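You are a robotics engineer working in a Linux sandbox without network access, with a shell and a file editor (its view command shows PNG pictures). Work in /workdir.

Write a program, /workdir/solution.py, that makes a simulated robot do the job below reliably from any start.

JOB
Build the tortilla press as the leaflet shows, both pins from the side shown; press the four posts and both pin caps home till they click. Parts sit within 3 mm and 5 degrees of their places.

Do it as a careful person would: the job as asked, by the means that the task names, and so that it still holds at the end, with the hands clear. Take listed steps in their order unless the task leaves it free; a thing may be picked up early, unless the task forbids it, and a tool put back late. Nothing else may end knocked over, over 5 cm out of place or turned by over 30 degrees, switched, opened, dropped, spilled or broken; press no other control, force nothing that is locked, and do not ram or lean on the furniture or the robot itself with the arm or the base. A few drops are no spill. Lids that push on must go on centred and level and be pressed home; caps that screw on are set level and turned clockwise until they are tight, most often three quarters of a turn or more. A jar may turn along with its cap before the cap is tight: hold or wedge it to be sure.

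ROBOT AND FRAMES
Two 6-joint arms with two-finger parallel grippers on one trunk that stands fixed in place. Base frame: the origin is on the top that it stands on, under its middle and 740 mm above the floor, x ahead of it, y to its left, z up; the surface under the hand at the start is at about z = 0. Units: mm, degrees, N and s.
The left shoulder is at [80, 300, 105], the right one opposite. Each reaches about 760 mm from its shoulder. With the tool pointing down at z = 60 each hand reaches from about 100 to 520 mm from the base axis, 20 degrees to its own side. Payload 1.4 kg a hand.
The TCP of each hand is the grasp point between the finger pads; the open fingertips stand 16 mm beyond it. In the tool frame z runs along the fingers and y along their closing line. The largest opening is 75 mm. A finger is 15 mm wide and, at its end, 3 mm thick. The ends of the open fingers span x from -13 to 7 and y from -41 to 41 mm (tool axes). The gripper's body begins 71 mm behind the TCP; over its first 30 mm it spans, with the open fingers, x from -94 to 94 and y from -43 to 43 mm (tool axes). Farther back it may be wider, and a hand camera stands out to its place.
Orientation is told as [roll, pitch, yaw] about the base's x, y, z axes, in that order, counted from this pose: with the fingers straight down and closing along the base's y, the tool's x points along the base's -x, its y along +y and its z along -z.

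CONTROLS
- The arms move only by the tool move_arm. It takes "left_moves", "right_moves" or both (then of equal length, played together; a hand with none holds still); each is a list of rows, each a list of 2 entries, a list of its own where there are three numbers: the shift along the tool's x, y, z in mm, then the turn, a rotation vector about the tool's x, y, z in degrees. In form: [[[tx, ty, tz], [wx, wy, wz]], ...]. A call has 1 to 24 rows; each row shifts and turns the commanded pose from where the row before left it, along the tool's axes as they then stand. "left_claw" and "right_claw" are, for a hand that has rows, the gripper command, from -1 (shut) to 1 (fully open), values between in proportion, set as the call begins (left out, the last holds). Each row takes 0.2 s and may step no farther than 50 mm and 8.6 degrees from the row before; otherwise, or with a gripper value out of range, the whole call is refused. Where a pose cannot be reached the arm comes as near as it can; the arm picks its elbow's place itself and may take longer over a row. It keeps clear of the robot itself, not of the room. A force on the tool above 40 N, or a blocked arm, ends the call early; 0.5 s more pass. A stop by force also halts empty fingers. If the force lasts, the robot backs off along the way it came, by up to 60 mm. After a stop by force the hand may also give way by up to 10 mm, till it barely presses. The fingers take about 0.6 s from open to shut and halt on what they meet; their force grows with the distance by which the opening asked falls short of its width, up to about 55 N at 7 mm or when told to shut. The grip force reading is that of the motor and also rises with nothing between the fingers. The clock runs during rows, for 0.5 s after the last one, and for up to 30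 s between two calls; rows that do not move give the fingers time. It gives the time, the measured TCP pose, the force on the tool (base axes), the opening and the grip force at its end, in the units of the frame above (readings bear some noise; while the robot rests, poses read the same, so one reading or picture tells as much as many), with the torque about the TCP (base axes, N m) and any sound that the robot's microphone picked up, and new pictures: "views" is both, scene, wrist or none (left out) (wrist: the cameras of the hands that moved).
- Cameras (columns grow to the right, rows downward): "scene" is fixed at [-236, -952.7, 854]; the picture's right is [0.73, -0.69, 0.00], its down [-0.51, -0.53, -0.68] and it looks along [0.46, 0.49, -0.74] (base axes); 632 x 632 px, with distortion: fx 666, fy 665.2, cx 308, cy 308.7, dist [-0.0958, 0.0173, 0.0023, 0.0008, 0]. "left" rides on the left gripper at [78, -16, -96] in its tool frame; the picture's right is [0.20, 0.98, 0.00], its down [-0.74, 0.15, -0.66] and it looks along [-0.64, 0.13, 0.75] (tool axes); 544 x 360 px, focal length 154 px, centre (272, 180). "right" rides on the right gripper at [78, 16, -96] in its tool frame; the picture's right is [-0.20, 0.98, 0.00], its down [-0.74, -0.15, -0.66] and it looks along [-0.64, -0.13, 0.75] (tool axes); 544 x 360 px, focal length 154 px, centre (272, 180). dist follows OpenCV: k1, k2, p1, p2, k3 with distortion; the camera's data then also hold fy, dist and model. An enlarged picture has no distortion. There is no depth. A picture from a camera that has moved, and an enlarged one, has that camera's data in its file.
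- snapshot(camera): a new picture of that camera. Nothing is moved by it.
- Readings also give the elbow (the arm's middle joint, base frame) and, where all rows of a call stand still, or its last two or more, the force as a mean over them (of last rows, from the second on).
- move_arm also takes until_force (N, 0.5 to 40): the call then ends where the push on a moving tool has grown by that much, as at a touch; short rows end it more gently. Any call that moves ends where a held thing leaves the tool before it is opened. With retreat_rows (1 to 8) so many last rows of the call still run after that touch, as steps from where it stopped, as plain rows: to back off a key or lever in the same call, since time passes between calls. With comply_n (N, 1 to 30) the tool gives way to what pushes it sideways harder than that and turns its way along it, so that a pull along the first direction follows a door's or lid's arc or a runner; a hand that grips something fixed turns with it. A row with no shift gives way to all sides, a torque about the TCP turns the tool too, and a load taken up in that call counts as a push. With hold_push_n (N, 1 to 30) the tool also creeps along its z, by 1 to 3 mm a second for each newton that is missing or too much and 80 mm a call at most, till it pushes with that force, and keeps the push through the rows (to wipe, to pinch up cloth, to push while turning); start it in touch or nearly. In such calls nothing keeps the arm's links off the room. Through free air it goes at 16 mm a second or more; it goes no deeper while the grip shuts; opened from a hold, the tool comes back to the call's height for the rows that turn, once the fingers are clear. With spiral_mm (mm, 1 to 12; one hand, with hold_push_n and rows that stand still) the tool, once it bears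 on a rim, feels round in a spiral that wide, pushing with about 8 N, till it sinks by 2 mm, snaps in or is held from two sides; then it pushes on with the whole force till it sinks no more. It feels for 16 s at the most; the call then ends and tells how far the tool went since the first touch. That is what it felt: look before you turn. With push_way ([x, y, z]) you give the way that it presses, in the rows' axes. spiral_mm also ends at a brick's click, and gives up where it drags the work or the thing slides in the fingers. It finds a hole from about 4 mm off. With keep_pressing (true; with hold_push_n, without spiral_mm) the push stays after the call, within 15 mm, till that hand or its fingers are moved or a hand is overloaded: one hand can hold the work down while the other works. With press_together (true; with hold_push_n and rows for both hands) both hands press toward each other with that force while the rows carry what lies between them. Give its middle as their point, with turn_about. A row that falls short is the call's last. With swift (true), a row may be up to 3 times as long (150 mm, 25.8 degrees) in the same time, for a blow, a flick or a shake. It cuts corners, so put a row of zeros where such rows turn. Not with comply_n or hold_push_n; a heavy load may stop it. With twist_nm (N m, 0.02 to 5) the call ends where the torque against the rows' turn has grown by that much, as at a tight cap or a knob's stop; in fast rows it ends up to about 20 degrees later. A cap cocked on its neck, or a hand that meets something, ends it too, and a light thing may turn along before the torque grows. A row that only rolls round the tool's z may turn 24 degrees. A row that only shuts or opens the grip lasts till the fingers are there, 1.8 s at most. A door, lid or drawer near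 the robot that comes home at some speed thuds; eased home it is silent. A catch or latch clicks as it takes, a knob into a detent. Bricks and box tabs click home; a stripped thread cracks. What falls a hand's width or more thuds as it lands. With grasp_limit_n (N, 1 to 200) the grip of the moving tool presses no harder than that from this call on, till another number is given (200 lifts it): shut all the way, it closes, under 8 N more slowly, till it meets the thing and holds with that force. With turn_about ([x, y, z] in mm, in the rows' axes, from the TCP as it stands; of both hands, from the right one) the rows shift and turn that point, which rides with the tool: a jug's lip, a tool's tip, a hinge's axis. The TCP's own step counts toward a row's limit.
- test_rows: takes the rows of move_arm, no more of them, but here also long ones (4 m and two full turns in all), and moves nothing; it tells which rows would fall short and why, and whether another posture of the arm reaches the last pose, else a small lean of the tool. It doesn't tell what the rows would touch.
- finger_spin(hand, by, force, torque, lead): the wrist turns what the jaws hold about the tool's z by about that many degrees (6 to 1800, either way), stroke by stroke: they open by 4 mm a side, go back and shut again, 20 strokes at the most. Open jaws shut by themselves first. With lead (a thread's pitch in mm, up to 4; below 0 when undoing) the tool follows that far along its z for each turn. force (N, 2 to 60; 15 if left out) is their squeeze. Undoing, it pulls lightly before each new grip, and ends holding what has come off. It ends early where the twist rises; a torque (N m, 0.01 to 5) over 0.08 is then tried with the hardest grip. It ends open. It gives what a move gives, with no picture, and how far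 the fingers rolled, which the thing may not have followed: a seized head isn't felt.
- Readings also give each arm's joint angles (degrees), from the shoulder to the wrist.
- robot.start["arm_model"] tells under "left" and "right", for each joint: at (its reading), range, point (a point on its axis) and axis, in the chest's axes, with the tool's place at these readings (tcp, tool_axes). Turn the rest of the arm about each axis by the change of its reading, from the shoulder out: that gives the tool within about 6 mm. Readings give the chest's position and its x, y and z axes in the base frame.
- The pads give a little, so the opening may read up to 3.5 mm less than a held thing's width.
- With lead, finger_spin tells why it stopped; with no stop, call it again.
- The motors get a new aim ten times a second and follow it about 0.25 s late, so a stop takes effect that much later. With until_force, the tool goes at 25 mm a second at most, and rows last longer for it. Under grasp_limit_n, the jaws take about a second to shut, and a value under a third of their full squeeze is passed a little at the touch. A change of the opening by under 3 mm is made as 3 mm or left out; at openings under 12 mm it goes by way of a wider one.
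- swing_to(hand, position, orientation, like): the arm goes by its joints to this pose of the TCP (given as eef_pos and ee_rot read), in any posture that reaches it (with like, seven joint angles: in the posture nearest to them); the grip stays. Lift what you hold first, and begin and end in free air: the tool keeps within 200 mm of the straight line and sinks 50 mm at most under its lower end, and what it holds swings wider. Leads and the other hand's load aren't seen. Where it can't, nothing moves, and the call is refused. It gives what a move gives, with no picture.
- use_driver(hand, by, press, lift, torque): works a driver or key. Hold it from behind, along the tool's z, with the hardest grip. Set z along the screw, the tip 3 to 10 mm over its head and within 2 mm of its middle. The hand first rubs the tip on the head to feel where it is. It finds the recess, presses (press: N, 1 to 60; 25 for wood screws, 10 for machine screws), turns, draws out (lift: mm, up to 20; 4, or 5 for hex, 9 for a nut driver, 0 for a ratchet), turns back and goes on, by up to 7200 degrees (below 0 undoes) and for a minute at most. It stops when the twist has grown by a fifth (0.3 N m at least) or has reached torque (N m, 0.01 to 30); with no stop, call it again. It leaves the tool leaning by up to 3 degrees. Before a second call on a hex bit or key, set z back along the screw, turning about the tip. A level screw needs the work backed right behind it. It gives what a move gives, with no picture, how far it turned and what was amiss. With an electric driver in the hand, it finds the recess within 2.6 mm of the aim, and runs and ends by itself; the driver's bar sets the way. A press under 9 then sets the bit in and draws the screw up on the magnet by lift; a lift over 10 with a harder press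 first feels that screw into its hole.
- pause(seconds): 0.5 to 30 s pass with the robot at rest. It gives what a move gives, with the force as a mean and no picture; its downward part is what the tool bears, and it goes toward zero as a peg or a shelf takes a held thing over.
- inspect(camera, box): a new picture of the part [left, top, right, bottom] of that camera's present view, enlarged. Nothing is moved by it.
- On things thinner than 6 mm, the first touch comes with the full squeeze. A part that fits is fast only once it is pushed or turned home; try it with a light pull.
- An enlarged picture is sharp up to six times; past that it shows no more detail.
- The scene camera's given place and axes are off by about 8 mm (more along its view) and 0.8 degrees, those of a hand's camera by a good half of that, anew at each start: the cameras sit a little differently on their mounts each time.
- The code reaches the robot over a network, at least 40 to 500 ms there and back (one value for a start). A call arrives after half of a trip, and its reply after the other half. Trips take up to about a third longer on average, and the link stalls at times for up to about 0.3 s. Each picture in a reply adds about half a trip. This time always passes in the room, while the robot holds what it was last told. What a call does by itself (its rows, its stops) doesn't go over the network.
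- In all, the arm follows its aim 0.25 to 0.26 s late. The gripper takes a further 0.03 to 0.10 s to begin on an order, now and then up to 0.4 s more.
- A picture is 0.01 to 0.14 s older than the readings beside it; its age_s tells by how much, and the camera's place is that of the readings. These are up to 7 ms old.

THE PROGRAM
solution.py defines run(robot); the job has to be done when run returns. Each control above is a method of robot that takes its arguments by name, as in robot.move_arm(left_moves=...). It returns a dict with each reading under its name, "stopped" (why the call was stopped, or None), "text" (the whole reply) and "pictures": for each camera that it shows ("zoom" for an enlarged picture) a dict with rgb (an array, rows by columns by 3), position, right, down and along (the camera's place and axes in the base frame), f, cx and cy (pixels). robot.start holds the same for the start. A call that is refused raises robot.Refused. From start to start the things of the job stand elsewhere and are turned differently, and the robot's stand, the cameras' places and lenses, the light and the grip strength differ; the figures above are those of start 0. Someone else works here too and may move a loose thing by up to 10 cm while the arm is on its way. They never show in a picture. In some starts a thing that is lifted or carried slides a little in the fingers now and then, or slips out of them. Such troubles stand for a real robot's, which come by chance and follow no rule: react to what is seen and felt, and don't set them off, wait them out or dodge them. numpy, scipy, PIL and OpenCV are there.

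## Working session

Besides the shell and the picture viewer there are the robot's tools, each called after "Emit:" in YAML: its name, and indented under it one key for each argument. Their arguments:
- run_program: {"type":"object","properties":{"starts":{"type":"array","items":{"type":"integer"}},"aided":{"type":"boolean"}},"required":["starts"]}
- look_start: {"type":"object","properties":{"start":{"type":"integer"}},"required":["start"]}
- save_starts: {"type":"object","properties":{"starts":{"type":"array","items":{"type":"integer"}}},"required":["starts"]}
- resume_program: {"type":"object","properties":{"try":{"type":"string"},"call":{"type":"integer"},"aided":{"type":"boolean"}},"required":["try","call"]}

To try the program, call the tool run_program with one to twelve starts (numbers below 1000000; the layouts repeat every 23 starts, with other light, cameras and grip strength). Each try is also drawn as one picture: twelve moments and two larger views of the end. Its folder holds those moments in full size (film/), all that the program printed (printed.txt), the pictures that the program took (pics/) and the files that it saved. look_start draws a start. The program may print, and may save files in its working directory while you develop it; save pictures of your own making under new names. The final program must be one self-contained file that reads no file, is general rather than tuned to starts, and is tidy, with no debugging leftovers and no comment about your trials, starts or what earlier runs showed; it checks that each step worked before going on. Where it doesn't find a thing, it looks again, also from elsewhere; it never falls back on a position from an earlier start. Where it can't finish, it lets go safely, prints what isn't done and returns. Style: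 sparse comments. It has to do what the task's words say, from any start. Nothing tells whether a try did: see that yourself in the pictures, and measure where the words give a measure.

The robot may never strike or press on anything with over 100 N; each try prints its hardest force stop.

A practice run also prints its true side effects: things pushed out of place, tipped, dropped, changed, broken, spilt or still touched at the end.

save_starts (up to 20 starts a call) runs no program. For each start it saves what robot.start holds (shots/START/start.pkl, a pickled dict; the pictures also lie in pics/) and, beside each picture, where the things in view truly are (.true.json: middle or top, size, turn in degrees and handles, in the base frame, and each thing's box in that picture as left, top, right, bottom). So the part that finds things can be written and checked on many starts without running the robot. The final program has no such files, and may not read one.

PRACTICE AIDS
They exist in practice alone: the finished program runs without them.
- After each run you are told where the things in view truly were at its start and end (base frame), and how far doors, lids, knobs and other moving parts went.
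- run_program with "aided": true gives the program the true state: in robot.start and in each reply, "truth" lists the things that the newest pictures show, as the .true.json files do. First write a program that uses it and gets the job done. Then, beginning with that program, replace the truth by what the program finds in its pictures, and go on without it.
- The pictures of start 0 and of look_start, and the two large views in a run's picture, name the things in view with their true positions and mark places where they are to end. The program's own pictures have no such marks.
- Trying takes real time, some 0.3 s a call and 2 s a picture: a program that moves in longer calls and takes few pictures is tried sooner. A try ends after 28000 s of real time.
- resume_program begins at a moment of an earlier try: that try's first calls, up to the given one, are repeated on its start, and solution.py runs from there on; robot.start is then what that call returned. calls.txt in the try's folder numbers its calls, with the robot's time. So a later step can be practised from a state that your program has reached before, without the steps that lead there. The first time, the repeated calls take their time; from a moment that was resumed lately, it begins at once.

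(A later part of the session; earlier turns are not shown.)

```bash
cd /workdir; cat src/d_vision.py
```

```text
class Thing:
    def __init__(self, name="", shape=None, T=None):
        self.name, self.shape, self.T, self.covariance = name, shape, T, None


class View:
    """A picture, taken by a camera that sits at mount on its carrier."""
    BINS, GAMMA = 12, 1.8
    TONES = np.float32([[0.33, 1.4, 0], [0.34, -1.4, 1.4], [0.33, 0, -1.4]])

    def __init__(self, picture, carrier, mount, screens=()):
        self.rgb, self.f = picture["rgb"], picture["f"]
        self.centre = np.array([picture["cx"], picture["cy"]]) - 0.5
        self.size = np.array(self.rgb.shape[1::-1])
        self.carrier, self.mount, self.screens = carrier, mount, list(screens)
        light = cv2.GaussianBlur((self.rgb.astype(np.float32) + 25) ** self.GAMMA, (0, 0), 0.8)
        self.slopes = [cv2.Scharr(light, cv2.CV_32F, *d, scale=1 / 32 / self.GAMMA) for d in ((1, 0), (0, 1))]
        self.light = light
        self.gx, self.gy = (g / light @ self.TONES for g in self.slopes)
        self.grain = max(0.006, 2.2 * float(np.median(np.linalg.norm(self.gx[::3, ::3], axis=2))))
        self.distances = None

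    @property
    def T(self):
        return self.carrier.T @ self.mount

    def pixels(self, C):
        return self.f * C[..., :2] / np.maximum(C[..., 2:], 1.0) + self.centre

    def project(self, P):
        return self.pixels(apply(inv(self.T), P))

    def inside(self, uv, border=2):
        return ((uv >= border) & (uv <= self.size - 1 - border)).all(-1)

    def hidden(self, P, own=None):
        out, eye = np.zeros(len(P), bool), self.T[:3, 3]
        for thing, margin in [(t, m) for t, m in self.screens if t is not own] + [(own, -0.1)] * (own is not None):
            back = inv(thing.T)
            e, Q = apply(back, eye), apply(back, P)
            rays = (Q - e) / np.linalg.norm(Q - e, axis=1, keepdims=True)
            for solid in thing.shape.solids:
                c = solid.centre - e
                near = ~out & (c @ c - np.maximum(rays @ c, 0) ** 2 < (solid.radius + 2 * abs(margin)) ** 2)
                if near.any() and solid.distance(e) > margin + 12:
                    out[near] = solid.hides(e, Q[near], margin)
        return out

    def samples(self, thing, spacing=4.0):
        """Points, directions and weights of the thing's edges that show."""
        rel = inv(self.T) @ thing.T
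        P, D, W = thing.shape.outline(inv(rel)[:3, 3])
        C = apply(rel, P)
        uv = self.pixels(C)
        step = np.linalg.norm(self.pixels(apply(rel, P + Shape.STEP * D)) - uv, axis=1)
        step = np.where(self.inside(uv, 3) & (C[:, 2] > 20), step, 0)
        keep = np.flatnonzero(np.diff(np.cumsum(step) // spacing, prepend=0))
        keep = keep[~self.hidden(apply(thing.T, P[keep]), thing)]
        return P[keep], D[keep], W[keep]

    def edge_distances(self):
        """For each direction, how far every pixel is from an edge that runs that way."""
        if self.distances is None:
            xx, yy, xy = ((a * b).sum(2) for a, b in ((self.gx, self.gx), (self.gy, self.gy), (self.gx, self.gy)))
            size = np.sqrt(np.hypot(xx - yy, 2 * xy)) * 20 / self.grain
            angle = 0.5 * np.arctan2(cv2.blur(2 * xy, (3, 3)), cv2.blur(xx - yy, (3, 3)))
            edge = cv2.Canny(np.int16(size * np.cos(angle)), np.int16(size * np.sin(angle)), 35, 70, L2gradient=True) > 0
            turn = angle * self.BINS / np.pi + self.BINS / 2
            masks = (edge & (np.abs((turn - k + self.BINS / 2) % self.BINS - self.BINS / 2) < 1.15) for k in range(self.BINS))
            self.distances = np.stack([cv2.distanceTransform(np.uint8(~m), cv2.DIST_L2, 3) for m in masks]).clip(0, 999)
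        return self.distances

    def agreement(self, samples, poses, tolerance):
        """How well the sampled edges meet the picture's, for each of many poses."""
        P, D, W = samples
        rel = np.float32(inv(self.T) @ poses)
        turn = rel[:, :3, :3].transpose(0, 2, 1)
        C = np.float32(P) @ turn + rel[:, None, :3, 3]
        uv = self.pixels(C)
        d = self.pixels(C + np.float32(D) @ turn) - uv
        k = np.rint(np.arctan2(d[..., 1], d[..., 0]) * self.BINS / np.pi).astype(int) % self.BINS
        at = np.clip(np.rint(uv), 0, self.size - 1).astype(int)
        gap = self.edge_distances()[k, at[..., 1], at[..., 0]]
        return np.where(self.inside(uv), 1 / (1 + (gap / tolerance) ** 2), 0.25) @ W / W.sum()

    def crossings(self, uv, normal, reach):
        """Offsets and strengths of the edges met along each normal."""
        s = np.arange(-reach - 1, reach + 2, dtype=np.float32)
        tangent = normal[:, ::-1] * (-1, 1)
        lines = [np.float32(uv[:, None] + s[:, None] * normal[:, None] + k * tangent[:, None]) for k in (-1.5, 0, 1.5)]
        gx, gy, light = (sum(cv2.remap(m, at, None, cv2.INTER_LINEAR, None, cv2.BORDER_REPLICATE) for at in lines) for m in (*self.slopes, self.light))
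        across, along = (gx * d[:, :1, None] + gy * d[:, 1:, None] for d in np.float32([normal, tangent]))
        g, contrast, skew = (np.linalg.norm(v @ self.TONES, axis=2) for v in (across, across / light, along / light))
        a, b, c = g[:, :-2], g[:, 1:-1], g[:, 2:]
        clean = np.maximum(contrast - 1.5 * skew - 0.3 * self.grain, 0)[:, 1:-1] * ((b > a) & (b >= c))
        offset = s[1:-1] + np.clip((c - a) / np.maximum(4 * b - 2 * a - 2 * c, 1e-9), -0.5, 0.5)
        return offset, clean ** 2 / (clean ** 2 + 0.035 * clean + self.grain ** 2)


def nudges(V):
    T = np.tile(np.eye(4), (len(V), 1, 1))
    T[:, :3, :3], T[:, :3, 3] = Rotation.from_rotvec(V[:, 3:], degrees=True).as_matrix(), V[:, :3]
    return T


def nudge(v):
    return pose(rot(v[3:]), v[:3])


def twist(T):
    return np.concatenate([T[:3, 3], rotvec(T[:3, :3])])


def adjoint(T):
    A = np.zeros((6, 6))
    A[:3, :3] = A[3:, 3:] = T[:3, :3]
    A[:3, 3:] = np.radians(np.cross(T[:3, 3], T[:3, :3].T).T)
    return A


def search(view, thing, spreads, count=1500):
    """The best pose of the thing within the spreads, each a frame and six deviations in it."""
    samples = view.samples(thing)
    if len(samples[0]) < 8:
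        return thing.T
    samples = [a[::1 + len(a) // 110] for a in samples]
    rng = np.random.default_rng(0)

    def poses(U):
        T = thing.T
        for i, (F, sigma) in enumerate(spreads):
            T = F @ nudges(U[:, 6 * i:6 * i + 6] @ root_of(sigma).T) @ inv(F) @ T
        return T

    U = rng.normal(size=(2 * count, 6 * len(spreads)))
    moved = [view.project(apply(T, samples[0])) - view.project(apply(thing.T, samples[0])) for T in poses(U[:20])]
    scatter = np.median(np.linalg.norm(moved, axis=2))
    U *= rng.uniform(0.2, 1.4, (len(U), 1))
    for scale in (0.4, 0.25, 0.14, 0.08, 0.04):
        score = view.agreement(samples, poses(U), max(1.5, 0.5 * scale * scatter)) - 0.004 * (U ** 2).sum(1)
        best = U[np.argsort(-score)[:30]]
        U = np.vstack([best, np.repeat(best, count // 30, 0) + scale * rng.normal(size=(count // 30 * 30, U.shape[1]))])
    return poses(best[:1])[0]


def root_of(sigma):
    return np.diag(np.asarray(sigma, float)) if np.ndim(sigma) == 1 else sigma


class Tie:
    """Holds b where it now is on a (None: in the room), within six deviations in the frame F."""

    def __init__(self, a, b, F, sigma):
        self.a, self.b, self.stiffness = a or Thing(T=np.eye(4)), b, np.linalg.inv(root_of(sigma))
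        self.on_a, self.on_b = inv(self.a.T) @ F, inv(b.T) @ F

    def strain(self):
        return self.stiffness @ twist(inv(self.a.T @ self.on_a) @ self.b.T @ self.on_b)

    def rows(self):
        a, b = (self.stiffness @ adjoint(inv(F)) for F in (self.on_a, self.on_b))
        return -self.strain(), [(self.a, -a), (self.b, b)]


def edge_rows(view, thing, samples, width):
    P, D, W = samples
    rel = inv(view.T) @ thing.T
    C = apply(rel, P)
    depth = np.maximum(C[:, 2], 10)
    uv = view.pixels(C)
    d = view.pixels(apply(rel, P + 0.1 * D)) - uv
    normal = d[:, ::-1] * (1, -1) / np.maximum(np.linalg.norm(d, axis=1, keepdims=True), 1e-9)
    width = np.hypot(width, 0.18 * view.f / depth)
    offset, strength = view.crossings(uv, normal, int(2.5 * np.median(width)) + 1)
    like = strength * np.exp(-0.5 * (offset / width[:, None]) ** 2)
    pick = like.argmax(1)[:, None]
    miss, like = np.take_along_axis(offset, pick, 1)[:, 0], like.max(1)
    trust = like / (like + 0.08)
    G = np.column_stack([normal, -(normal * C[:, :2]).sum(1) / depth]) * (view.f / depth)[:, None] @ rel[:3, :3]
    scale = np.sqrt(W * trust * (0.3 + like)) / (2 * width)
    J = np.hstack([G, np.radians(np.cross(P, G))]) * scale[:, None]
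    r = miss * scale
    # Outlines may all look a little too wide or too narrow, which must not be taken for distance.
    swell = 0.2 * view.f / depth * scale * np.sign(((uv - uv.mean(0)) * normal).sum(1))
    damp = (1 - (1 + swell @ swell) ** -0.5) / (swell @ swell + 1e-9)
    r, J = r - damp * swell * (swell @ r), J - damp * np.outer(swell, swell @ J)
    return r, [(thing, J), (view.carrier, -J @ adjoint(inv(thing.T) @ view.carrier.T))], trust * 1.08, miss


def fit(sights, free, ties, width=6.0):
    """Moves the free things till their edges meet the pictures'; gives each sight's share and count of edges met."""
    index = {id(t): 6 * i for i, t in enumerate(free)}
    widths = np.geomspace(width, 0.8, max(2, int(np.log2(width / 0.8) * 1.3) + 1))
    for stage, w in enumerate(widths):
        if stage % 2 == 0 or w == widths[-1]:
            samples = [view.samples(thing) for view, thing in sights]
        for _ in range(3):
            blocks, quality = [tie.rows() for tie in ties], []
            for (view, thing), s in zip(sights, samples):
                quality.append((0.0, 0))
                if len(s[0]) >= 4:
                    r, terms, trust, _ = edge_rows(view, thing, s, w)
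                    blocks.append((r, terms))
                    quality[-1] = (float(trust @ s[2] / s[2].sum()), int(trust.sum()))
            H, g = 1e-4 * np.eye(6 * len(free)), np.zeros(6 * len(free))
            for r, terms in blocks:
                J = np.zeros((len(r), len(g)))
                for t, part in terms:
                    if id(t) in index:
                        J[:, index[id(t)]:index[id(t)] + 6] += part
                H += J.T @ J
                g += J.T @ r
            for t, v in zip(free, np.linalg.solve(H, g).reshape(-1, 6)):
                t.T = t.T @ nudge(v)
    covariance = np.linalg.inv(H)
    for i, t in enumerate(free):
        t.covariance = covariance[6 * i:6 * i + 6, 6 * i:6 * i + 6]
    return quality


def camera_pose(picture):
    axes = np.column_stack([picture["right"], picture["down"], picture["along"]])
    return pose(Rotation.from_matrix(axes).as_matrix(), picture["position"])
```

```bash
cd /workdir; cat src/e_arm.py src/f_cell.py
```

```text
class Trouble(Exception):
    """A step went wrong and may be tried again."""


class Arm:
    """Moves a hand in true poses; a filter learns from the pictures how these differ from the readings."""
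    LASTING = [1.5, 1.5, 1.5, 2.5, 2.5, 2.5, 10, 10, 3, 0.25, 0.3, 0.7, 0.8]
    PASSING = np.array([0.3, 0.25, 0.3, 0.4, 0.4, 0.4])
    PLAY = np.array([0.12, 0.03, 0.04, 0.1, 0.1, 0.1])
    LIMB_BALLS = 15

    def __init__(self, cell, side):
        start = cell.robot.start
        self.cell, self.side, self.sign = cell, side, 1 if side == "left" else -1
        self.chain = Chain(start["arm_model"][side], np.array(start["chest position"]))
        self.errors = np.zeros(19)
        self.doubt = np.diag(np.concatenate([self.LASTING, self.PASSING]) ** 2)
        self.hand, self.limbs = Thing(side + " hand"), Thing(side + " arm", T=np.eye(4))
        self.held = self.grip = self.first_grip = self.width = self.q = self.gap = None
        self.take_readings(start)
        self.aim = self.read
        self.mount = inv(self.read) @ camera_pose(cell.picture(side))
        self.camera_y = -16 * self.sign

    def take_readings(self, reply):
        R = Rotation.from_euler("xyz", reply[self.side + "_ee_rot"], degrees=True).as_matrix() @ DOWN
        self.read = pose(R, reply[self.side + "_eef_pos"])
        self.force = np.array(reply[self.side + "_force"])
        q, gap = self.chain.joints(self.read), reply[self.side + "_finger_gap"]
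        travel = 0 if self.q is None else np.linalg.norm(q - self.q)
        if travel > 0.25:
            keep = np.concatenate([np.ones(13), np.exp(-travel / 120 - (self.PLAY / self.PASSING) ** 2 / 2)])
            self.errors *= keep
            self.doubt *= np.outer(keep, keep)
            self.doubt[13:, 13:] += np.diag((1 - keep[13:] ** 2) * self.PASSING ** 2)
        if self.gap is None or abs(gap - self.gap) > 0.15:
            self.gap, self.hand.shape = gap, gripper_shape(max(gap, 0))
        self.q = q
        self.set_hand(self.true_pose(q, self.errors))

    def set_hand(self, T):
        self.hand.T = T
        if self.held:
            self.held.T = T @ self.grip

    def joint_errors(self, q, errors):
        lever = np.cumsum((np.sin(np.radians(np.cumsum(q[1:4]) - [0, self.chain.bend, 0])) * [2.6, 2.5, 1.3])[::-1])[::-1]
        sideways = np.sin(np.radians(q[4])) * np.cos(np.radians(q[1:4].sum()))
        return errors[:6] + errors[13:] + np.concatenate([[0], errors[9:13] * [lever[0] - 3, lever[1] - 2, lever[2], sideways], [0]])

    def true_pose(self, q, errors):
        return shift(*errors[6:9]) @ self.chain.tool(q + self.joint_errors(q, errors))

    def joints_for(self, T):
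        true = self.chain.joints(shift(*-self.errors[6:9]) @ T)
        return true - self.joint_errors(true - self.errors[:6], self.errors)

    def rough_joints(self, T):
        return self.chain.joints(shift(*-self.errors[6:9]) @ T) - self.errors[:6]

    def sensitivity(self):
        back = inv(self.true_pose(self.q, self.errors))
        return np.column_stack([10 * twist(back @ self.true_pose(self.q, self.errors + 0.1 * d)) for d in np.eye(19)])

    def spread(self):
        J = self.sensitivity()
        return np.linalg.cholesky(J @ self.doubt @ J.T + 1e-4 * np.eye(6))

    def loosen(self, times):
        self.doubt[13:, 13:] += np.diag((times * self.PASSING) ** 2)

    def learn(self):
        """Takes in the hand's pose as just fitted."""
        J, seen = self.sensitivity(), self.hand.T
        if self.held:
            self.grip = inv(seen) @ self.held.T
            distance, angle = apart(inv(self.grip) @ Cell.PAD, inv(self.first_grip) @ Cell.PAD)
            if distance > 3.5 or angle > 4:
                self.first_grip = self.grip
        S = J @ self.doubt @ J.T + 1e-4 * np.eye(6)
        K = self.doubt @ J.T @ np.linalg.inv(S)
        for _ in range(2):
            self.errors = self.errors + K @ twist(inv(self.true_pose(self.q, self.errors)) @ seen)
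        self.doubt = self.doubt - K @ (S - self.hand.covariance) @ K.T
        self.loosen(0.1)
        self.set_hand(self.true_pose(self.q, self.errors))

    def bones(self, q):
        return self.chain.bones(q + self.errors[:6]) + self.errors[6:9]

    def balls(self, T, gap, q):
        """Gripper and limbs as balls in the room."""
        own, b = gripper_balls(int(round(gap)), self.camera_y), self.bones(q)
        s = np.linspace(0, 1, 8)[1:, None]
        motor = b[3] - 45 * (rot(Z * q[0]) @ rot(Y * q[1:4].sum()))[:, 0]
        centres = np.vstack([apply(T, own[:, :3]), b[0] + s * (b[1] - b[0]), b[1] + s * (b[2] - b[1]), motor])
        return centres, np.concatenate([own[:, 3], [42] * 6, [55, 60, 55], [45] * 5, [40]])

    def dress(self):
        b, s = self.bones(self.q), Shape()
        motor = self.balls(self.hand.T, self.gap, self.q)[0][-1]
        for corners in (beam(b[0] * (1, 1, 0), b[0] + 30 * Z, 52), beam(b[0], b[1], 44), beam(b[1] - 0.2 * (b[2] - b[1]), b[2], 52),
                        beam(b[2], motor, 42), apply(self.hand.T, beam((-20, 0, -108), (94, self.camera_y, -96), 14))):
            s.solid(corners)
        self.limbs.shape = s

    def rows_to(self, aims):
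        rows = []
        for T in aims:
            step = twist(inv(self.aim) @ T)
            rows.append([step[:3].tolist(), step[3:].tolist()])
            self.aim = T
        return rows

    def send(self, aims, gap=None, touching=False, **options):
        """Runs through poses given as they are read."""
        if gap is not None:
            options[self.side + "_claw"] = float(np.clip(gap / 37.5 - 1, -1, 1))
        for i in range(0, len(aims), 24):
            reply = self.cell.move(**{self.side + "_moves": self.rows_to(aims[i:i + 24])}, **options)
            if reply["stopped"]:
                break
        self.keep_track(reply, touching)
        return reply

    def keep_track(self, reply, touching):
        """The commanded pose is not told; in free air the readings scatter about it."""
        distance, angle = apart(self.aim, self.read)
        if reply["stopped"] or "out of reach" in reply["text"] or not touching and (distance > 3.5 or angle > 1.5):
            self.aim = self.read
        elif not touching:
            self.aim = between(self.aim, self.read, 0.2)

    def aim_for(self, T):
        q = self.joints_for(T)
        if self.chain.slack(q) < -3:
            raise Trouble(f"the {self.side} hand cannot reach its aim")
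        return self.chain.tool(q)

    def lines(self, poses, pace):
        aims = [self.aim]
        for end in map(self.aim_for, poses):
            start, (distance, angle) = aims[-1], apart(aims[-1], end)
            aims += [between(start, end, s) for s in eased(max(distance / pace, angle / 6))]
        return aims[1:]

    def glide(self, T, pace=16, **options):
        return self.send(self.lines([T], pace), **options)

    def trace(self, poses, pace):
        return self.send(self.lines(poses, pace), touching=True)

    def arrive(self, T, back):
        """Always comes in from the same side, so that the lag of the joints repeats and is made up for."""
        around = 4 * unit(np.cross(Z, T[:3, 3] - self.chain.foot))
        if self.send(self.lines([shift(*(back + around)) @ T, shift(*0.3 * back) @ T, T], 12))["stopped"]:
            raise Trouble(f"the {self.side} hand was stopped")
        self.aim = self.read

    def settle(self, T, pace=16, within=2.5):
        for _ in range(3):
            if self.glide(T, pace)["stopped"]:
                raise Trouble(f"the {self.side} hand was stopped")
            if apart(self.hand.T, T)[0] < within:
                return
        if apart(self.hand.T, T)[0] > 5:
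            raise Trouble(f"the {self.side} hand does not get to its aim")

    def wiggle(self, start, way, sides, rows, period=6):
        """Goes a way from a pose, circling by two sideways offsets that fade at the end."""
        k = np.arange(1, rows + 1)
        size, turn = np.minimum(1, np.minimum(k / 2, (rows - k) / 3)), 2 * np.pi * k / period
        offsets = np.outer(k / rows, way) + np.outer(size * np.sin(turn), sides[0]) + np.outer(size * np.cos(turn), sides[1])
        return self.send([self.aim_for(shift(*d) @ start) for d in offsets], touching=True)

    def follow(self, path, gap=None):
        path = [self.chain.joints(self.aim), *path[1:]]
        dense = np.vstack([np.linspace(a, b, 2 + int(np.abs(b - a).max() / 2)) for a, b in zip(path, path[1:])])
        poses = [self.chain.tool(q) for q in dense]
        pace = 32 if self.held else 44
        effort = [max(*np.divide(apart(A, B), (pace, 7.8)), np.abs(b - a).max() / 12) for A, B, a, b in zip(poses, poses[1:], dense, dense[1:])]
        length = np.concatenate([[0], np.cumsum(np.add(effort, 1e-6))])
        at = length[-1] * eased(length[-1])
        return self.send([self.chain.tool(q) for q in np.column_stack([np.interp(at, length, j) for j in dense.T])], gap)

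    def set_gap(self, gap):
        self.send([self.aim] * 2, gap, touching=True)


def eased(length):
    """Fractions of a way that is so many full steps long, starting and ending gently."""
    n = 1
    while True:
        k = np.arange(n)
        steps = np.minimum(1, np.minimum(0.5 * (k + 1), 0.3 * (n - k)))
        if steps.sum() >= length:
            return np.cumsum(steps) / steps.sum()
        n += 1


class Lost(Trouble):
    def __init__(self, thing):
        super().__init__(f"the {thing.name} is not seen where it was expected")
        self.thing = thing


class Part(Thing):
    """A thing that rests on the table or on its parent, with the doubt about its pose (room axes)."""
    STILL = np.array([1.5, 1.5, 0.2, 0.15, 0.15, 0.6])
    PUT = np.array([2.5, 2.5, 0.3, 0.5, 0.5, 3.0])

    def __init__(self, name, shape, T=None, parent=None):
        super().__init__(name, shape, T)
        self.parent, self.doubt, self.floor, self.built = parent, self.PUT, None, False

    def middle(self):
        C = self.shape.corners()
        return apply(self.T, (C.min(0) + C.max(0)) / 2)

    def corners(self):
        return apply(self.T, self.shape.corners())

    def level(self):
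        if self.floor is not None:
            up = self.T[:3, np.abs(self.T[2, :3]).argmax()]
            up, c = up * np.sign(up[2]), self.middle()
            self.T = pose(rot(unit(np.cross(up, Z)) * np.degrees(np.arccos(min(up[2], 1)))), c) @ shift(*-c) @ self.T
            self.T = shift(0, 0, self.floor - self.corners()[:, 2].min()) @ self.T


class Cell:
    """The robot, what it knows of the table, and how it looks and gets about."""
    IN_HAND = np.array([2.0, 0.4, 2.0, 1.2, 3.0, 1.0])
    PAD = shift(-0.5, 0, 9)

    def __init__(self, robot):
        self.robot, self.things, self.clicks = robot, [], 0
        self.pictures = dict(robot.start["pictures"])
        self.arms = [Arm(self, side) for side in ("left", "right")]
        self.scene = Thing("scene camera", T=camera_pose(self.picture("scene")))
        stand = Shape().solid(beam(0 * Z, 85 * Z, 54)).solid(beam((0, 0, 60), (-180, 0, 720), 27))
        for arm in self.arms:
            foot = arm.chain.foot * (1, 1, 0)
            stand.solid(foot + corners_of((-35, -104, 30), (34, 104, 58)))
        self.stand = Thing("stand", stand, np.eye(4))

    def picture(self, camera):
        if camera not in self.pictures:
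            self.pictures[camera] = self.robot.snapshot(camera=camera)["pictures"][camera]
        return self.pictures[camera]

    def other(self, arm):
        return self.arms[self.arms[0] is arm]

    def move(self, **call):
        reply = self.robot.move_arm(**call)
        for arm in self.arms:
            arm.take_readings(reply)
        return self.listen(reply)

    def together(self, goals, pace):
        """Moves both hands at once, in touch with something."""
        aims = {arm: arm.lines([T], pace) for arm, T in goals.items()}
        n = max(map(len, aims.values()))
        reply = self.move(**{arm.side + "_moves": arm.rows_to(way + way[-1:] * (n - len(way))) for arm, way in aims.items()})
        for arm in goals:
            arm.keep_track(reply, True)
        return reply

    def listen(self, reply):
        self.clicks += any("heard" in line and ("snap" in line or "click" in line) for line in reply["text"].lower().splitlines())
        return reply

    def carry(self, thing, T, but=()):
        """Gives a thing a new pose and takes along what lies on it."""
        change, thing.T = T @ inv(thing.T), T
        for t in self.things:
            if t.parent is thing and t not in but:
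                self.carry(t, change @ t.T, but)

    def screens(self, eye):
        for arm in self.arms:
            arm.dress()
        out = [(self.stand, 3)] + [(t, 0.7) for t in self.things]
        out += [(arm.hand, 0.9 if arm is eye else 3) for arm in self.arms]
        return out + [(arm.limbs, 3) for arm in self.arms if arm is not eye]

    def view(self, eye, picture):
        """eye is an arm, or None for the scene camera."""
        return View(picture, eye.hand if eye else self.scene, eye.mount if eye else np.eye(4), self.screens(eye))

    def enlarge(self, eye, box):
        reply = self.robot.inspect(camera=eye.side if eye else "scene", box=[int(v) for v in box])
        return self.listen(reply)["pictures"]["zoom"]

    def zoom(self, eye, points, margin=10):
        p = self.picture(eye.side if eye else "scene")
        size = np.array(p["rgb"].shape[1::-1])
        C = apply(inv(eye.hand.T @ eye.mount if eye else self.scene.T), points)
        depth = np.maximum(C[:, 2:], 30)
        xy = C[:, :2] / depth
        xy = xy * (1 + p.get("dist", [0])[0] * np.minimum((xy ** 2).sum(1, keepdims=True), 1))
        lo, hi = (np.clip(p["f"] * v + (p["cx"], p["cy"]), 0, size) for v in ((xy - margin / depth).min(0), (xy + margin / depth).max(0)))
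        half = size / 2 * max(1 / 6, *((hi - lo) / size))
        middle = np.clip((lo + hi) / 2, half, size - half)
        return self.view(eye, self.enlarge(eye, [*(middle - half), *(middle + half)]))

    def witness(self, eye, thing, focus, margin):
        """A further view with its camera fitted to the thing, or None if it shows too little of that."""
        view = self.zoom(eye, focus, margin)
        camera = view.carrier = Thing(T=view.carrier.T)
        spreads = [(shift(*thing.middle()), np.hypot(thing.doubt, (4, 4, 3, 0.4, 0.4, 0.7)))] + ([(eye.hand.T, eye.spread())] if eye else [])
        camera.T = thing.T @ inv(search(view, thing, spreads)) @ camera.T
        share, count = fit([(view, thing)], [camera], [Tie(None, camera, *spreads[0])])[0]
        return view if share > 0.65 and count > 40 else None

    def observe(self, arm, resting, focus, margin=10, witness=None):
        """Refines the pose of a hand, of what it holds and of resting things, which lie on the first of them."""
        views = [self.zoom(arm, focus, margin + 2 * np.linalg.norm(arm.spread()[:3]))] + [witness] * bool(witness)
        for thing in resting:
            thing.level()
        everything = self.things + [view.carrier for view in views]
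        before, results = [t.T for t in everything], []
        for times in (1, 2.5, 5):
            score, worst = self.match(arm, views, resting, times)
            results.append((score - 0.02 * times, worst, times, [(t.T, t.covariance) for t in everything]))
            for t, T in zip(everything, before):
                t.T = T
            if score > 0.76:
                break
        score, worst, times, state = max(results, key=lambda r: r[0])
        if score < 0.5:
            raise Lost(worst)
        for t, (T, covariance) in zip(everything, state):
            t.T, t.covariance = T, covariance
        arm.learn()
        for thing in resting:
            thing.doubt = np.minimum(thing.doubt, Part.STILL if thing.floor is not None else 1.5)

    def match(self, arm, views, resting, times):
        root, held, cameras = resting[0], [arm.held] * bool(arm.held), [view.carrier for view in views]
        spreads = {t: (shift(*t.middle()), t.doubt * (times, times, 1, 1, 1, times)) for t in resting}
        ties = [Tie(None, root, *spreads[root]), Tie(None, arm.hand, arm.hand.T, arm.spread())]
        ties += [Tie(root, camera, spreads[root][0], (3, 3, 3, 0.5, 0.5, 0.5)) for camera in cameras[1:]]
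        loose = [Tie(root, t, *spreads[t]) for t in resting[1:]]
        if held:
            loose.append(Tie(arm.hand, Thing(T=arm.hand.T @ arm.first_grip), arm.hand.T @ self.PAD, self.IN_HAND * times))
            loose[-1].b = arm.held
        T = search(views[0], root, [spreads[root], (arm.hand.T, arm.spread() * (0.8 + 0.4 * times))])
        arm.set_hand(root.T @ inv(T) @ arm.hand.T)
        was = root.T
        fit([(view, root) for view in views], [root] + cameras, ties)
        root.T, now = was, root.T
        self.carry(root, now)
        arm.set_hand(arm.hand.T)
        for thing in resting[1:]:
            view = max(views, key=lambda v: len(v.samples(thing)[0]))
            self.carry(thing, search(view, thing, [(shift(*thing.middle()), spreads[thing][1])], 600))
        if held:
            arm.held.T = search(views[0], arm.held, [(arm.hand.T @ self.PAD, self.IN_HAND * times)], 900)
        sights = [(view, thing) for view in views for thing in resting + held]
        was = [t.T for t in resting]
        quality = fit(sights, resting + held + cameras, ties + loose, 4.0)
        for thing, T in zip(resting, was):
            thing.T, now = T, thing.T
            self.carry(thing, now, resting)
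        shares = {}
        for (view, thing), (share, count) in zip(sights, quality):
            shares[thing] = max(shares.get(thing, 0), share * min(1, count / 15))
        worst = min(shares, key=shares.get)
        return shares[worst], worst

    def gaps(self, centres, radii, ignore=()):
        """How far each ball is from the table and the things on it."""
        out = centres[:, 2] - radii
        for thing in self.things + [self.stand]:
            if thing not in ignore:
                P = apply(inv(thing.T), centres)
                for solid in thing.shape.solids:
                    if (((P - solid.centre) ** 2).sum(1) < (solid.radius + radii + 30) ** 2).any():
                        out = np.minimum(out, solid.distance(P) - radii)
        return out

    def room(self, arm, T, gap, ignore=(), q=None):
        """The clearance of each ball of the arm as a multiple of what it should have."""
        q = arm.rough_joints(T) if q is None else q
        centres, radii = arm.balls(T, gap, q)
        needed = np.minimum(1.3 + 0.07 * np.linalg.norm(centres - apply(T, self.PAD[:3, 3]), axis=1), 16)
        needed[:24] = 2.0
        gaps, (shoulder, elbow) = self.gaps(centres, radii, ignore), arm.bones(q)[:2]
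        P, axis = centres[:-Arm.LIMB_BALLS] - shoulder, unit(elbow - shoulder)
        own = np.linalg.norm(P - np.outer(np.maximum(P @ axis, 0), axis), axis=1) - radii[:len(P)] - 40
        gaps[:len(P)] = np.minimum(gaps[:len(P)], own)
        return gaps / needed

    @staticmethod
    def spacing(a, b):
        return (np.linalg.norm(a[0][:, None] - b[0], axis=2) - a[1][:, None] - b[1]).min()

    def freedom(self, arm, q, gap):
        T, other = arm.true_pose(q, arm.errors), self.other(arm)
        free = self.room(arm, T, gap, [arm.held], q)
        free[:24] /= 5
        free = [free.min()]
        mine, theirs = arm.balls(T, gap, q), other.balls(other.hand.T, other.gap, other.q)
        if arm.held:
            P = np.vstack([arm.held.shape.edges[::14, :3], arm.held.shape.corners()])
            load = apply(T @ arm.grip, P), np.zeros(len(P))
            free.append(self.gaps(*load, [arm.held]).min() / 12)
            mine = np.vstack([mine[0], load[0]]), np.concatenate([mine[1], load[1]])
        return min(*free, self.spacing(mine, theirs) / 20)

    def raised(self, arm, q, up, back):
        T = arm.chain.tool(q)
        out = (T[:3, 3] - arm.chain.foot) * (1, 1, 0)
        inward = unit(out) * min(back, max(np.linalg.norm(out) - 230, 0))
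        return np.clip(arm.chain.joints(shift(*(up * Z - inward)) @ T), Chain.LOW + (1, 1, 12, 1, 1, 1), Chain.HIGH - 1)

    def route(self, arm, goal, gap):
        """A way by the joints that keeps clear of everything known, or None."""
        ends = [self.freedom(arm, q, gap) for q in (arm.q, goal)]
        best = (0.55, None)
        for up, back in ((0, 0), (30, 0), (65, 15), (60, 110), (110, 60), (120, 200), (190, 130), (200, 300)):
            path = [arm.q] + [self.raised(arm, q, up, back) for q in (arm.q, goal) if up] + [goal]
            Q = np.vstack([np.linspace(a, b, 2 + int(np.abs((b - a) * (1, 1, 1, 0.5, 0.5, 0.4)).max() / 2.5))[1:] for a, b in zip(path, path[1:])])
            least = 9
            for q in Q[:-1]:
                wanted = min(1.5, *(max(0.8 * e, 0.05) + np.abs(q - p).max() / 25 for e, p in zip(ends, (arm.q, goal))))
                least = min(least, (self.freedom(arm, q, gap) - min(0, *ends)) / wanted)
                if least < best[0]:
                    break
            if least >= 1:
                return path
            best = max(best, (least, path), key=lambda b: b[0])
        return best[1]

    def travel(self, arm, goal, gap=None):
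        """Goes to a pose or to joint angles, first sending the other arm away if it is in the way."""
        goal = arm.joints_for(goal) if goal.ndim == 2 else goal
        if arm.chain.slack(goal) < -3:
            raise Trouble(f"the {arm.side} hand cannot reach its aim")
        widest = max(arm.gap, gap or 0)
        path = self.route(arm, goal, widest)
        if path is None:
            raise Trouble(f"the {arm.side} hand finds no free way")
        if arm.follow(path, gap)["stopped"]:
            raise Trouble(f"the {arm.side} hand was stopped on its way")

    def park(self, arm):
        q = np.array([55.0 * arm.sign, -18, 105, 70, 0, 0])
        if np.abs(q - arm.q).max() > 5:
            self.travel(arm, q)

    def find_fingers(self, arm):
        """Finds where the hand's camera truly sits from the outline of the fingers."""
        camera, sights = Thing(T=np.eye(4)), []
        for gap, half in ((75, 84), (24, 57)):
            if abs(arm.gap - gap) > 3:
                arm.set_gap(gap)
            p = self.picture(arm.side)
            box = [p["cx"] - half, p["cy"] - half / 1.5, p["cx"] + half, p["cy"] + half / 1.5]
            fingers = gripper_shape(arm.gap)
            fingers.solids = []
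            sights.append((View(self.enlarge(arm, box), camera, arm.mount), Thing("fingers", fingers, np.eye(4))))
        spread = (arm.mount, np.array([4.5, 4.5, 8, 0.4, 0.4, 0.4]))
        tie, results = Tie(None, camera, *spread), []
        for view, fingers in sights:
            camera.T = np.eye(4)
            camera.T = inv(search(view, fingers, [spread], 3000))
            results.append((min(share for share, _ in fit(sights, [camera], [tie], 8.0)), camera.T))
        share, T = max(results, key=lambda r: r[0])
        if share > 0.7:
            arm.mount = T @ arm.mount
        return share > 0.7
```

```bash
cd /workdir; cat src/h_plan.py; cat dev/hooks.py dev/m3.py dev/m2.py dev/b.sh dev/lg.sh dev/ov.py
```

```text
Grasp = namedtuple("Grasp", "T width opening cost")
Transfer = namedtuple("Transfer", "arm grasp source target")


def grasp(point, closing, approach, width, cost=0.0, spare=13):
    """The tool's pose on a part, with the pads' middle at the point."""
    y, z = unit(closing), unit(approach)
    return Grasp(pose(np.column_stack([np.cross(y, z), y, z]), point) @ inv(Cell.PAD), width, min(width + spare, 75), cost)


def post_grasps(width, height):
    out = []
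    for flip in (-1, 1):
        for closing, face, across, depth in ((X, Y, width, 8), (Y, X, 16, width / 2)):
            for angle in np.arange(-180, 180, 7.5):
                back = np.cos(np.radians(angle)) * Z + np.sin(np.radians(angle)) * face
                aside = face * np.clip(2 * back @ face, -1, 1) * max(11.3 - depth, 0)
                out.append(grasp(aside + (height - 11) * Z, flip * closing, -back, across, 0.3 * (across == 16)))
                if 35 < abs(angle) < 145:
                    out.append(grasp(aside + height / 2 * Z, flip * closing, -back, across))
                if abs(abs(angle) - 90) < 20 or abs(angle) > 130:
                    out += [grasp(aside + z * Z, flip * closing, -back, across, 1.5, 7) for z in (9, height - 8)]
        if height < 66:
            out += [grasp(3.3 * side * Y + height / 2 * Z, flip * Z, -side * Y + lean * X, height, 1.0, 11)
                    for side in (-1, 1) for lean in (-0.3, 0, 0.3)]
    return out


def bar_grasps(middle, z, offsets):
    return [grasp((middle + dx, 0, z), flip * Y, rot(Y * tilt) @ -Z, 30, (dx / 25) ** 2, 16)
            for flip in (-1, 1) for tilt in range(-45, 46, 5) for dx in offsets]


def fitting(shape, grasps):
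    """The grasps in which the open gripper keeps off the part itself."""
    def clear(g):
        balls = gripper_balls(int(g.opening), 0)
        return min((s.distance(apply(g.T, balls[:, :3])) - balls[:, 3]).min() for s in shape.solids) > 4

    return [g for g in grasps if clear(g)]


def round_grasps(y, by_the_ends):
    out = [grasp((0, y, 2.2), flip * X, rot(X * tilt) @ -Z, 18, spare=11) for flip in (-1, 1) for tilt in range(-55, 56, 5)]
    return out + [grasp(4.2 * Z, flip * Y, -Z, 18, spare=11) for flip in (-1, 1) if by_the_ends]


def head_pushes():
    """Poses of the shut fingers in which their tips bear on the back of a pin's head."""
    tip, knee = (np.array([(x, side * y, z) for x in xs for side in (-1, 1)]) for xs, y, z in (((6, -6.5), 3, 16), ((6.5, -31), 7.2, -11.5)))
    out = []
    for yaw in range(0, 360, 15):
        for lean in range(10, 56, 8):
            R = rot(X * lean) @ rot(Z * yaw) @ DOWN
            ahead = (tip @ R[1]).max()
            if (knee @ R[1]).max() < ahead + 2:
                centre = R @ (0, 0, 16)
                out.append(Grasp(pose(R, (-centre[0], -8 - ahead, -2.5 - centre[2])), 0, 0, 0.0))
    return out


def spun(T, angles):
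    """Poses of a round part that differ only by a turn about its axis."""
    y = T[:3, 1]
    x = unit(np.cross(y, Z)) if abs(y[2]) < 0.9 else T[:3, 0]
    return [pose(np.column_stack([x, y, np.cross(x, y)]), T[:3, 3]) @ pose(rot(Y * a)) for a in angles]


class Station:
    """Equivalent poses of a part, the way in and the push beyond (room offsets), and a price on tool poses."""

    def __init__(self, poses, ways=((0, 0, 40),), push=(0, 0, 0), cost=0.0, price=None, on=None):
        self.poses, self.ways, self.push, self.cost, self.price, self.on = np.array(poses), ways, push, cost, price, on


def tilt_of(tools):
    return np.degrees(np.arccos(np.clip(-tools[..., 2, 2], -1, 1)))


class Planner:
    """Finds the cheapest series of up to three pick-and-place transfers; clearances are checked as needed."""
    EXTREMES = np.array([(78, 0, -96, 18), (-92, 30, -45, 0), (-92, -30, -45, 0), (-44, 0, -180, 40)], float)
    TRANSFER = 7.0

    def __init__(self, cell, part, grasps, stations):
        self.cell, self.part, self.grasps, self.stations = cell, part, grasps, stations
        self.frames = np.array([g.T for g in grasps])
        self.costs = [np.hstack([self.posture_costs(arm, s) for arm in cell.arms]) for s in stations]
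        self.checked = set()

    def posture_costs(self, arm, station):
        tools = station.poses[:, None] @ self.frames
        cost = (tilt_of(tools) / 45) ** 2 + station.cost
        for way in [station.push, *station.ways]:
            q = arm.rough_joints(shift(*way) @ tools)
            slack = arm.chain.slack(q)
            extra = (np.maximum(13 - slack, 0) / 6) ** 2 + (np.maximum(75 - q[..., 2], 0) / 30) ** 2
            cost = cost + np.where(slack < 2, np.inf, extra) / (1 + len(station.ways))
        low = (tools[..., 2, :3] @ self.EXTREMES[:, :3].T + tools[..., 2, 3:] - self.EXTREMES[:, 3]).min(-1)
        return np.where((low < 6) | (tilt_of(tools) > 68), np.inf, cost + (station.price(arm, tools) if station.price else 0))

    def check(self, s, k):
        """Adds the cost of tight clearance to a choice; true if that had been done already."""
        v = self.costs[s][:, k].argmin()
        if (s, v, k) in self.checked:
            return True
        self.checked.add((s, v, k))
        station, arm, g = self.stations[s], self.cell.arms[k // len(self.grasps)], self.grasps[k % len(self.grasps)]
        tool = station.poses[v] @ g.T
        states = [(w, g.opening) for w in (0 * Z, *station.ways, np.array(station.ways[0]) / 2)] + [(0 * Z, g.width)]
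        room = np.min([self.cell.room(arm, shift(*w) @ tool, gap, [self.part]) for w, gap in states], 0)
        tips, rest = room[:24].min(), room[24:].min()
        self.costs[s][v, k] += np.inf if min(tips, rest) < 0.5 else 6 * max(1.0 - tips, 0) ** 2 + 4 * max(1.5 - rest, 0) ** 2
        return False

    def solve(self):
        """Station 0 is where the part is and the last one where it has to go."""
        own = np.tile([g.cost + self.TRANSFER for g in self.grasps], 2)
        C = np.array([c.min(0) for c in self.costs])
        for _ in range(6000):
            at, layers = np.where(np.arange(len(C)) == 0, 0, np.inf), []
            for _ in range(3):
                taking = at[:-1, None] + C[:-1]
                putting = taking.min(0) + own + C
                at = putting.min(1)
                layers.append((at[-1], taking, putting))
            depth = int(np.argmin([layer[0] for layer in layers]))
            self.total = layers[depth][0]
            if not np.isfinite(self.total):
                break
            steps, target = [], len(C) - 1
            for _, taking, putting in layers[depth::-1]:
                k = putting[target].argmin()
                steps.insert(0, (taking[:, k].argmin(), k, target))
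                target = steps[0][0]
            touched = [(s, k) for a, k, b in steps for s in (a, b)]
            if all([self.check(s, k) for s, k in touched]):
                n = len(self.grasps)
                return [Transfer(self.cell.arms[k // n], self.grasps[k % n], self.chosen(a, k), self.chosen(b, k)) for a, k, b in steps]
            for s, k in touched:
                C[s, k] = self.costs[s][:, k].min()
        raise Trouble(f"no hand can bring the {self.part.name} to its place")

    def chosen(self, s, k):
        return self.stations[s], self.stations[s].poses[self.costs[s][:, k].argmin()]


import pickle, time, os, traceback, sys
np.set_printoptions(precision=2, suppress=True, linewidth=200)
LOG = open('log.txt', 'w')
STATE = dict(calls=0, obs=0, t0=time.time(), pics=[])
DUMP = True


def log(*a):
    print(f"[{STATE['calls']}]", *a, file=LOG, flush=True)


def _draw(view, things):
    im = np.ascontiguousarray(view.rgb).copy()
    for t in things:
        s = view.samples(t, 5)
        if len(s[0]) < 1: continue
        tr = edge_rows(view, t, s, 0.8)[2]
        for u, w in zip(view.project(apply(t.T, s[0])), tr):
            cv2.circle(im, tuple(int(v) for v in u * 16), 14, (0, 255, 0) if w > .5 else (255, 0, 255), -1, cv2.LINE_AA, 4)
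    return im


class Spy:
    def __init__(s, robot):
        s._r = robot; s.start = robot.start; s.Refused = robot.Refused

    def __getattr__(s, n):
        if n.startswith('_'): raise AttributeError(n)
        f = getattr(s._r, n)

        def g(**k):
            STATE['calls'] += 1
            r = f(**k)
            if n == 'move_arm':
                extra = [l for l in r['text'].split('\n') if not l.startswith(('left_', 'right_', 'chest', 't:', 'left joints', 'right joints'))]
                for h in ('left', 'right'):
                    if h + '_moves' in k:
                        log('   mv', h[0], len(k[h + '_moves']), 't', r['t'], r[h + '_eef_pos'], 'F', r[h + '_force'], 'gap', r[h + '_finger_gap'],
                            {a: np.round(b, 2).tolist() for a, b in k.items() if 'moves' not in a} or '', r['stopped'] or '', extra or '')
            if n == 'inspect': STATE['pics'] = STATE['pics'][-3:] + [{a: b for a, b in r['pictures']['zoom'].items() if a != 'rgb'}]
            if r.get('truth'): STATE['truth'] = r['truth']
            return r
        return g

    def __getstate__(s): return {}


def _wrap():
    observe, match, zoom, solve, fingers = Cell.observe, Cell.match, Cell.zoom, Planner.solve, Cell.find_fingers
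    os.makedirs('obs', exist_ok=True)
    seen = []

    def zoom2(self, *a, **k):
        v = zoom(self, *a, **k); seen.append(v); return v

    def match2(self, *a, **k):
        r = match(self, *a, **k); STATE['m'].append(f'{r[0]:.2f} {r[1].name}'); return r

    def observe2(self, arm, resting, focus, margin=10, witness=None):
        seen.clear(); STATE['m'] = []; STATE['obs'] += 1
        things = resting + [arm.held] * bool(arm.held)
        was = [inv(arm.hand.T) @ t.T for t in things]
        if DUMP:
            with open(f"obs/{STATE['calls'] + 1:04d}.pkl", 'wb') as f: _P(f).dump((self, arm, resting, focus, margin, witness and witness.carrier))
        try:
            return observe(self, arm, resting, focus, margin, witness)
        finally:
            log('obs', arm.side[0] + 'w' * bool(witness), STATE['m'], *[f"{t.name}: {twist(inv(w) @ inv(arm.hand.T) @ t.T).round(1)}" for t, w in zip(things, was)])
            for i, v in enumerate(seen + [witness] * bool(witness)):
                cv2.imwrite(f"obs/o{STATE['calls']:04d}_{i}.jpg", _draw(v, things)[:, :, ::-1], [1, 88])
            if DUMP:
                with open(f"obs/{STATE['calls']:04d}.pics", 'wb') as f: pickle.dump(STATE['pics'][-2:], f)

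    def solve2(self):
        t = time.time(); steps = solve(self)
        log('plan', self.part.name, f'{self.total:.1f} {time.time() - t:.1f}s', *[describe(s) for s in steps])
        return steps

    def fingers2(self, arm):
        m = arm.mount; r = fingers(self, arm); log('fingers', arm.side, r, twist(inv(m) @ arm.mount)); return r

    Cell.observe, Cell.match, Cell.zoom, Planner.solve, Cell.find_fingers = observe2, match2, zoom2, solve2, fingers2


def describe(s):
    a, b = s.source[1] @ s.grasp.T, s.target[1] @ s.grasp.T
    return f"| {s.arm.side[0]} w{s.grasp.width}/{s.grasp.opening} tilt {tilt_of(a) * np.sign(a[2, 0] + 1e-6):.0f}>{tilt_of(b) * np.sign(b[2, 0] + 1e-6):.0f} to {b[:3, 3].round()}"


def from_truth(cell, truth):
    shapes = {'press base': base_shape, 'press lid': lid_shape, 'press lever': lever_shape, 'hinge pin': pin_shape, 'pin cap': cap_shape, 'pin board': board_shape,
              'post rack': rack_shape, 'gift crate': crate_shape, 'cactus jelly jar': jar_shape, 'tortilla press leaflet': leaflet_shape}
    for t in truth:
        n, (x, y, z), yaw = t['name'], t['centre'], t['yaw']
        if n in POSTS:
            w, h, _ = POSTS[n]
            p = Part(n, post_shape(w, h), flat(x, y, yaw + 270, 8) @ pose(rot(X * 90)) @ shift(0, 0, -h / 2) if t['tilt'] > 45 else flat(x, y, yaw + 90))
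        else:
            T = {'hinge pin': flat(x, y, yaw, z) @ shift(0, -38), 'pin cap': flat(x, y, yaw + 180, z)}.get(n, flat(x, y, yaw + 90) @ shift({'press lid': -13, 'press lever': -14.5}.get(n, 0)))
            p = Part(n, shapes[n](), T)
        if 'pin' not in n or 'board' in n: p.floor = 0
        cell.things.append(p)
    if not cell.named('pin board'):
        p = cell.named('pin cap')[0]
        cell.things.append(Part('pin board', board_shape(), p.T @ shift(*-np.array(CAP_PLACES[0])))); cell.things[-1].floor = 0
    for p in cell.named('hinge pin') + cell.named('pin cap'): p.parent = cell.named('pin board')[0]


Cell.named = lambda self, name: [t for t in self.things if t.name == name]


class _P(pickle.Pickler):
    def persistent_id(s, o):
        if isinstance(o, type) and globals().get(o.__name__) is o and o.__module__ == __name__: return o.__name__
        if isinstance(o, Shape) and hasattr(o, 'key'): return o.key
        if isinstance(o, np.ndarray) and o.ndim == 3 and o.dtype == np.uint8: return ('_blank', o.shape)
        if isinstance(o, Spy) or callable(o) and getattr(o, '__name__', '') in ('<lambda>', 'price'): return 'None'


class _U(pickle.Unpickler):
    def persistent_load(s, n): return globals().get(n) if isinstance(n, str) else globals()[n[0]](*n[1])


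def _blank(*shape): return np.zeros(shape, np.uint8)


def _keyed(n, f):
    def g(*a):
        s = f(*a); s.key = (n, a); return s
    return g


for _n in [n for n in list(globals()) if n.endswith('_shape') and n != 'finger_shape']: globals()[_n] = _keyed(_n, globals()[_n])


def checkpoint(name, obj):
    log('checkpoint', name)
    with open(f'cp_{STATE["calls"]:04d}_{name}.pkl', 'wb') as f: _P(f).dump(obj)


def restore(robot, path):
    import glob
    path = sorted(glob.glob('/workdir/runs/' + path))[-1]
    obj = _U(open(path, 'rb')).load()
    STATE['calls'] = int(os.path.basename(path)[3:7])
    obj[0].cell.robot = Spy(robot)
    return obj


def _points(*names):
    def wrapped(n, f):
        def g(self, *a):
            checkpoint(n, (self, *a))
            return f(self, *a)
        return g
    for n in names: setattr(Builder, n, wrapped(n, getattr(Builder, n)))


def dev_scene(cell, base):
    v = cell.zoom(None, base.corners(), 40)
    T = search(v, base, [(shift(*base.middle()), [15, 15, 8, .6, .6, 1.])], 3000)
    cell.scene.T = base.T @ inv(T) @ cell.scene.T
    log('scene', fit([(v, base)], [cell.scene], [Tie(None, cell.scene, shift(*base.middle()), [10, 10, 10, .8, .8, .8])]))
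def run(robot):
    _wrap(); _points('fit_lever', 'fit_pin', 'fit_cap')
    b, x, z = restore(robot, '018*/cp_*fit_pin.pkl')
    cell = b.cell
    cell.named('pin board')[0].shape = board_shape()
    try:
        b.fit_cap(b.fit_pin(HINGE_X, 57), HINGE_X, 57)
        b.fit_lever()
        b.fit_cap(b.fit_pin(FULCRUM_X, 81), FULCRUM_X, 81)
        checkpoint('end', (b,))
    except Exception:
        traceback.print_exc(file=sys.stdout)
def run(robot):
    _wrap(); _points('insert_post', 'fit_post')
    cell = Cell(Spy(robot))
    from_truth(cell, robot.start['truth'])
    for arm in cell.arms: cell.find_fingers(arm)
    b = Builder(cell)
    try:
        for name in POSTS:
            for side in (1, -1):
                b.fit_post(name, side)
        checkpoint('end', (b,))
    except Exception:
        traceback.print_exc(file=sys.stdout)
#!/bin/sh
cd /workdir; cat src/*.py dev/hooks.py dev/$1.py > solution.py; python3 -m py_compile solution.py; rm -rf __pycache__
#!/bin/sh
# lg.sh RUN [from] [to]: the log without plain moves
awk -v a=${2:-0} -v b=${3:-99999} '{n=substr($1,2)+0} n>=a&&n<=b' $(ls -d /workdir/runs/$1* | tail -1)/log.txt | grep -v -E "^\[[0-9]+\]    mv .*gap [0-9.]+ +(\{'(left|right)_claw': [-0-9.]+\})? *$" | sed 's/array//g; s/  */ /g' | cut -c1-${4:-190}
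import sys,glob,cv2,numpy as np
d=sorted(glob.glob('/workdir/runs/'+sys.argv[1]+'*'))[-1]
lo,hi=(int(sys.argv[2]),int(sys.argv[3])) if len(sys.argv)>3 else (0,9999)
cols=int(sys.argv[4]) if len(sys.argv)>4 else 3
F=[f for f in sorted(glob.glob(d+'/obs/o[0-9]*.jpg')) if lo<=int(f[-10:-6])<=hi]
W=min(544,1632//cols); H=W*360//544
o=np.zeros((H*-(-len(F)//cols),W*min(cols,len(F)),3),np.uint8)
for k,f in enumerate(F):
    im=cv2.imread(f); s=min(W/im.shape[1],H/im.shape[0]); im=cv2.resize(im,None,fx=s,fy=s,interpolation=cv2.INTER_AREA)[:H,:W]
    cv2.putText(im,f[-10:-4],(3,14),0,.5,(0,255,255),1)
    o[k//cols*H:k//cols*H+im.shape[0],k%cols*W:k%cols*W+im.shape[1]]=im
cv2.imwrite('/workdir/dev/o.jpg',o,[1,90]); print(d,len(F))
```

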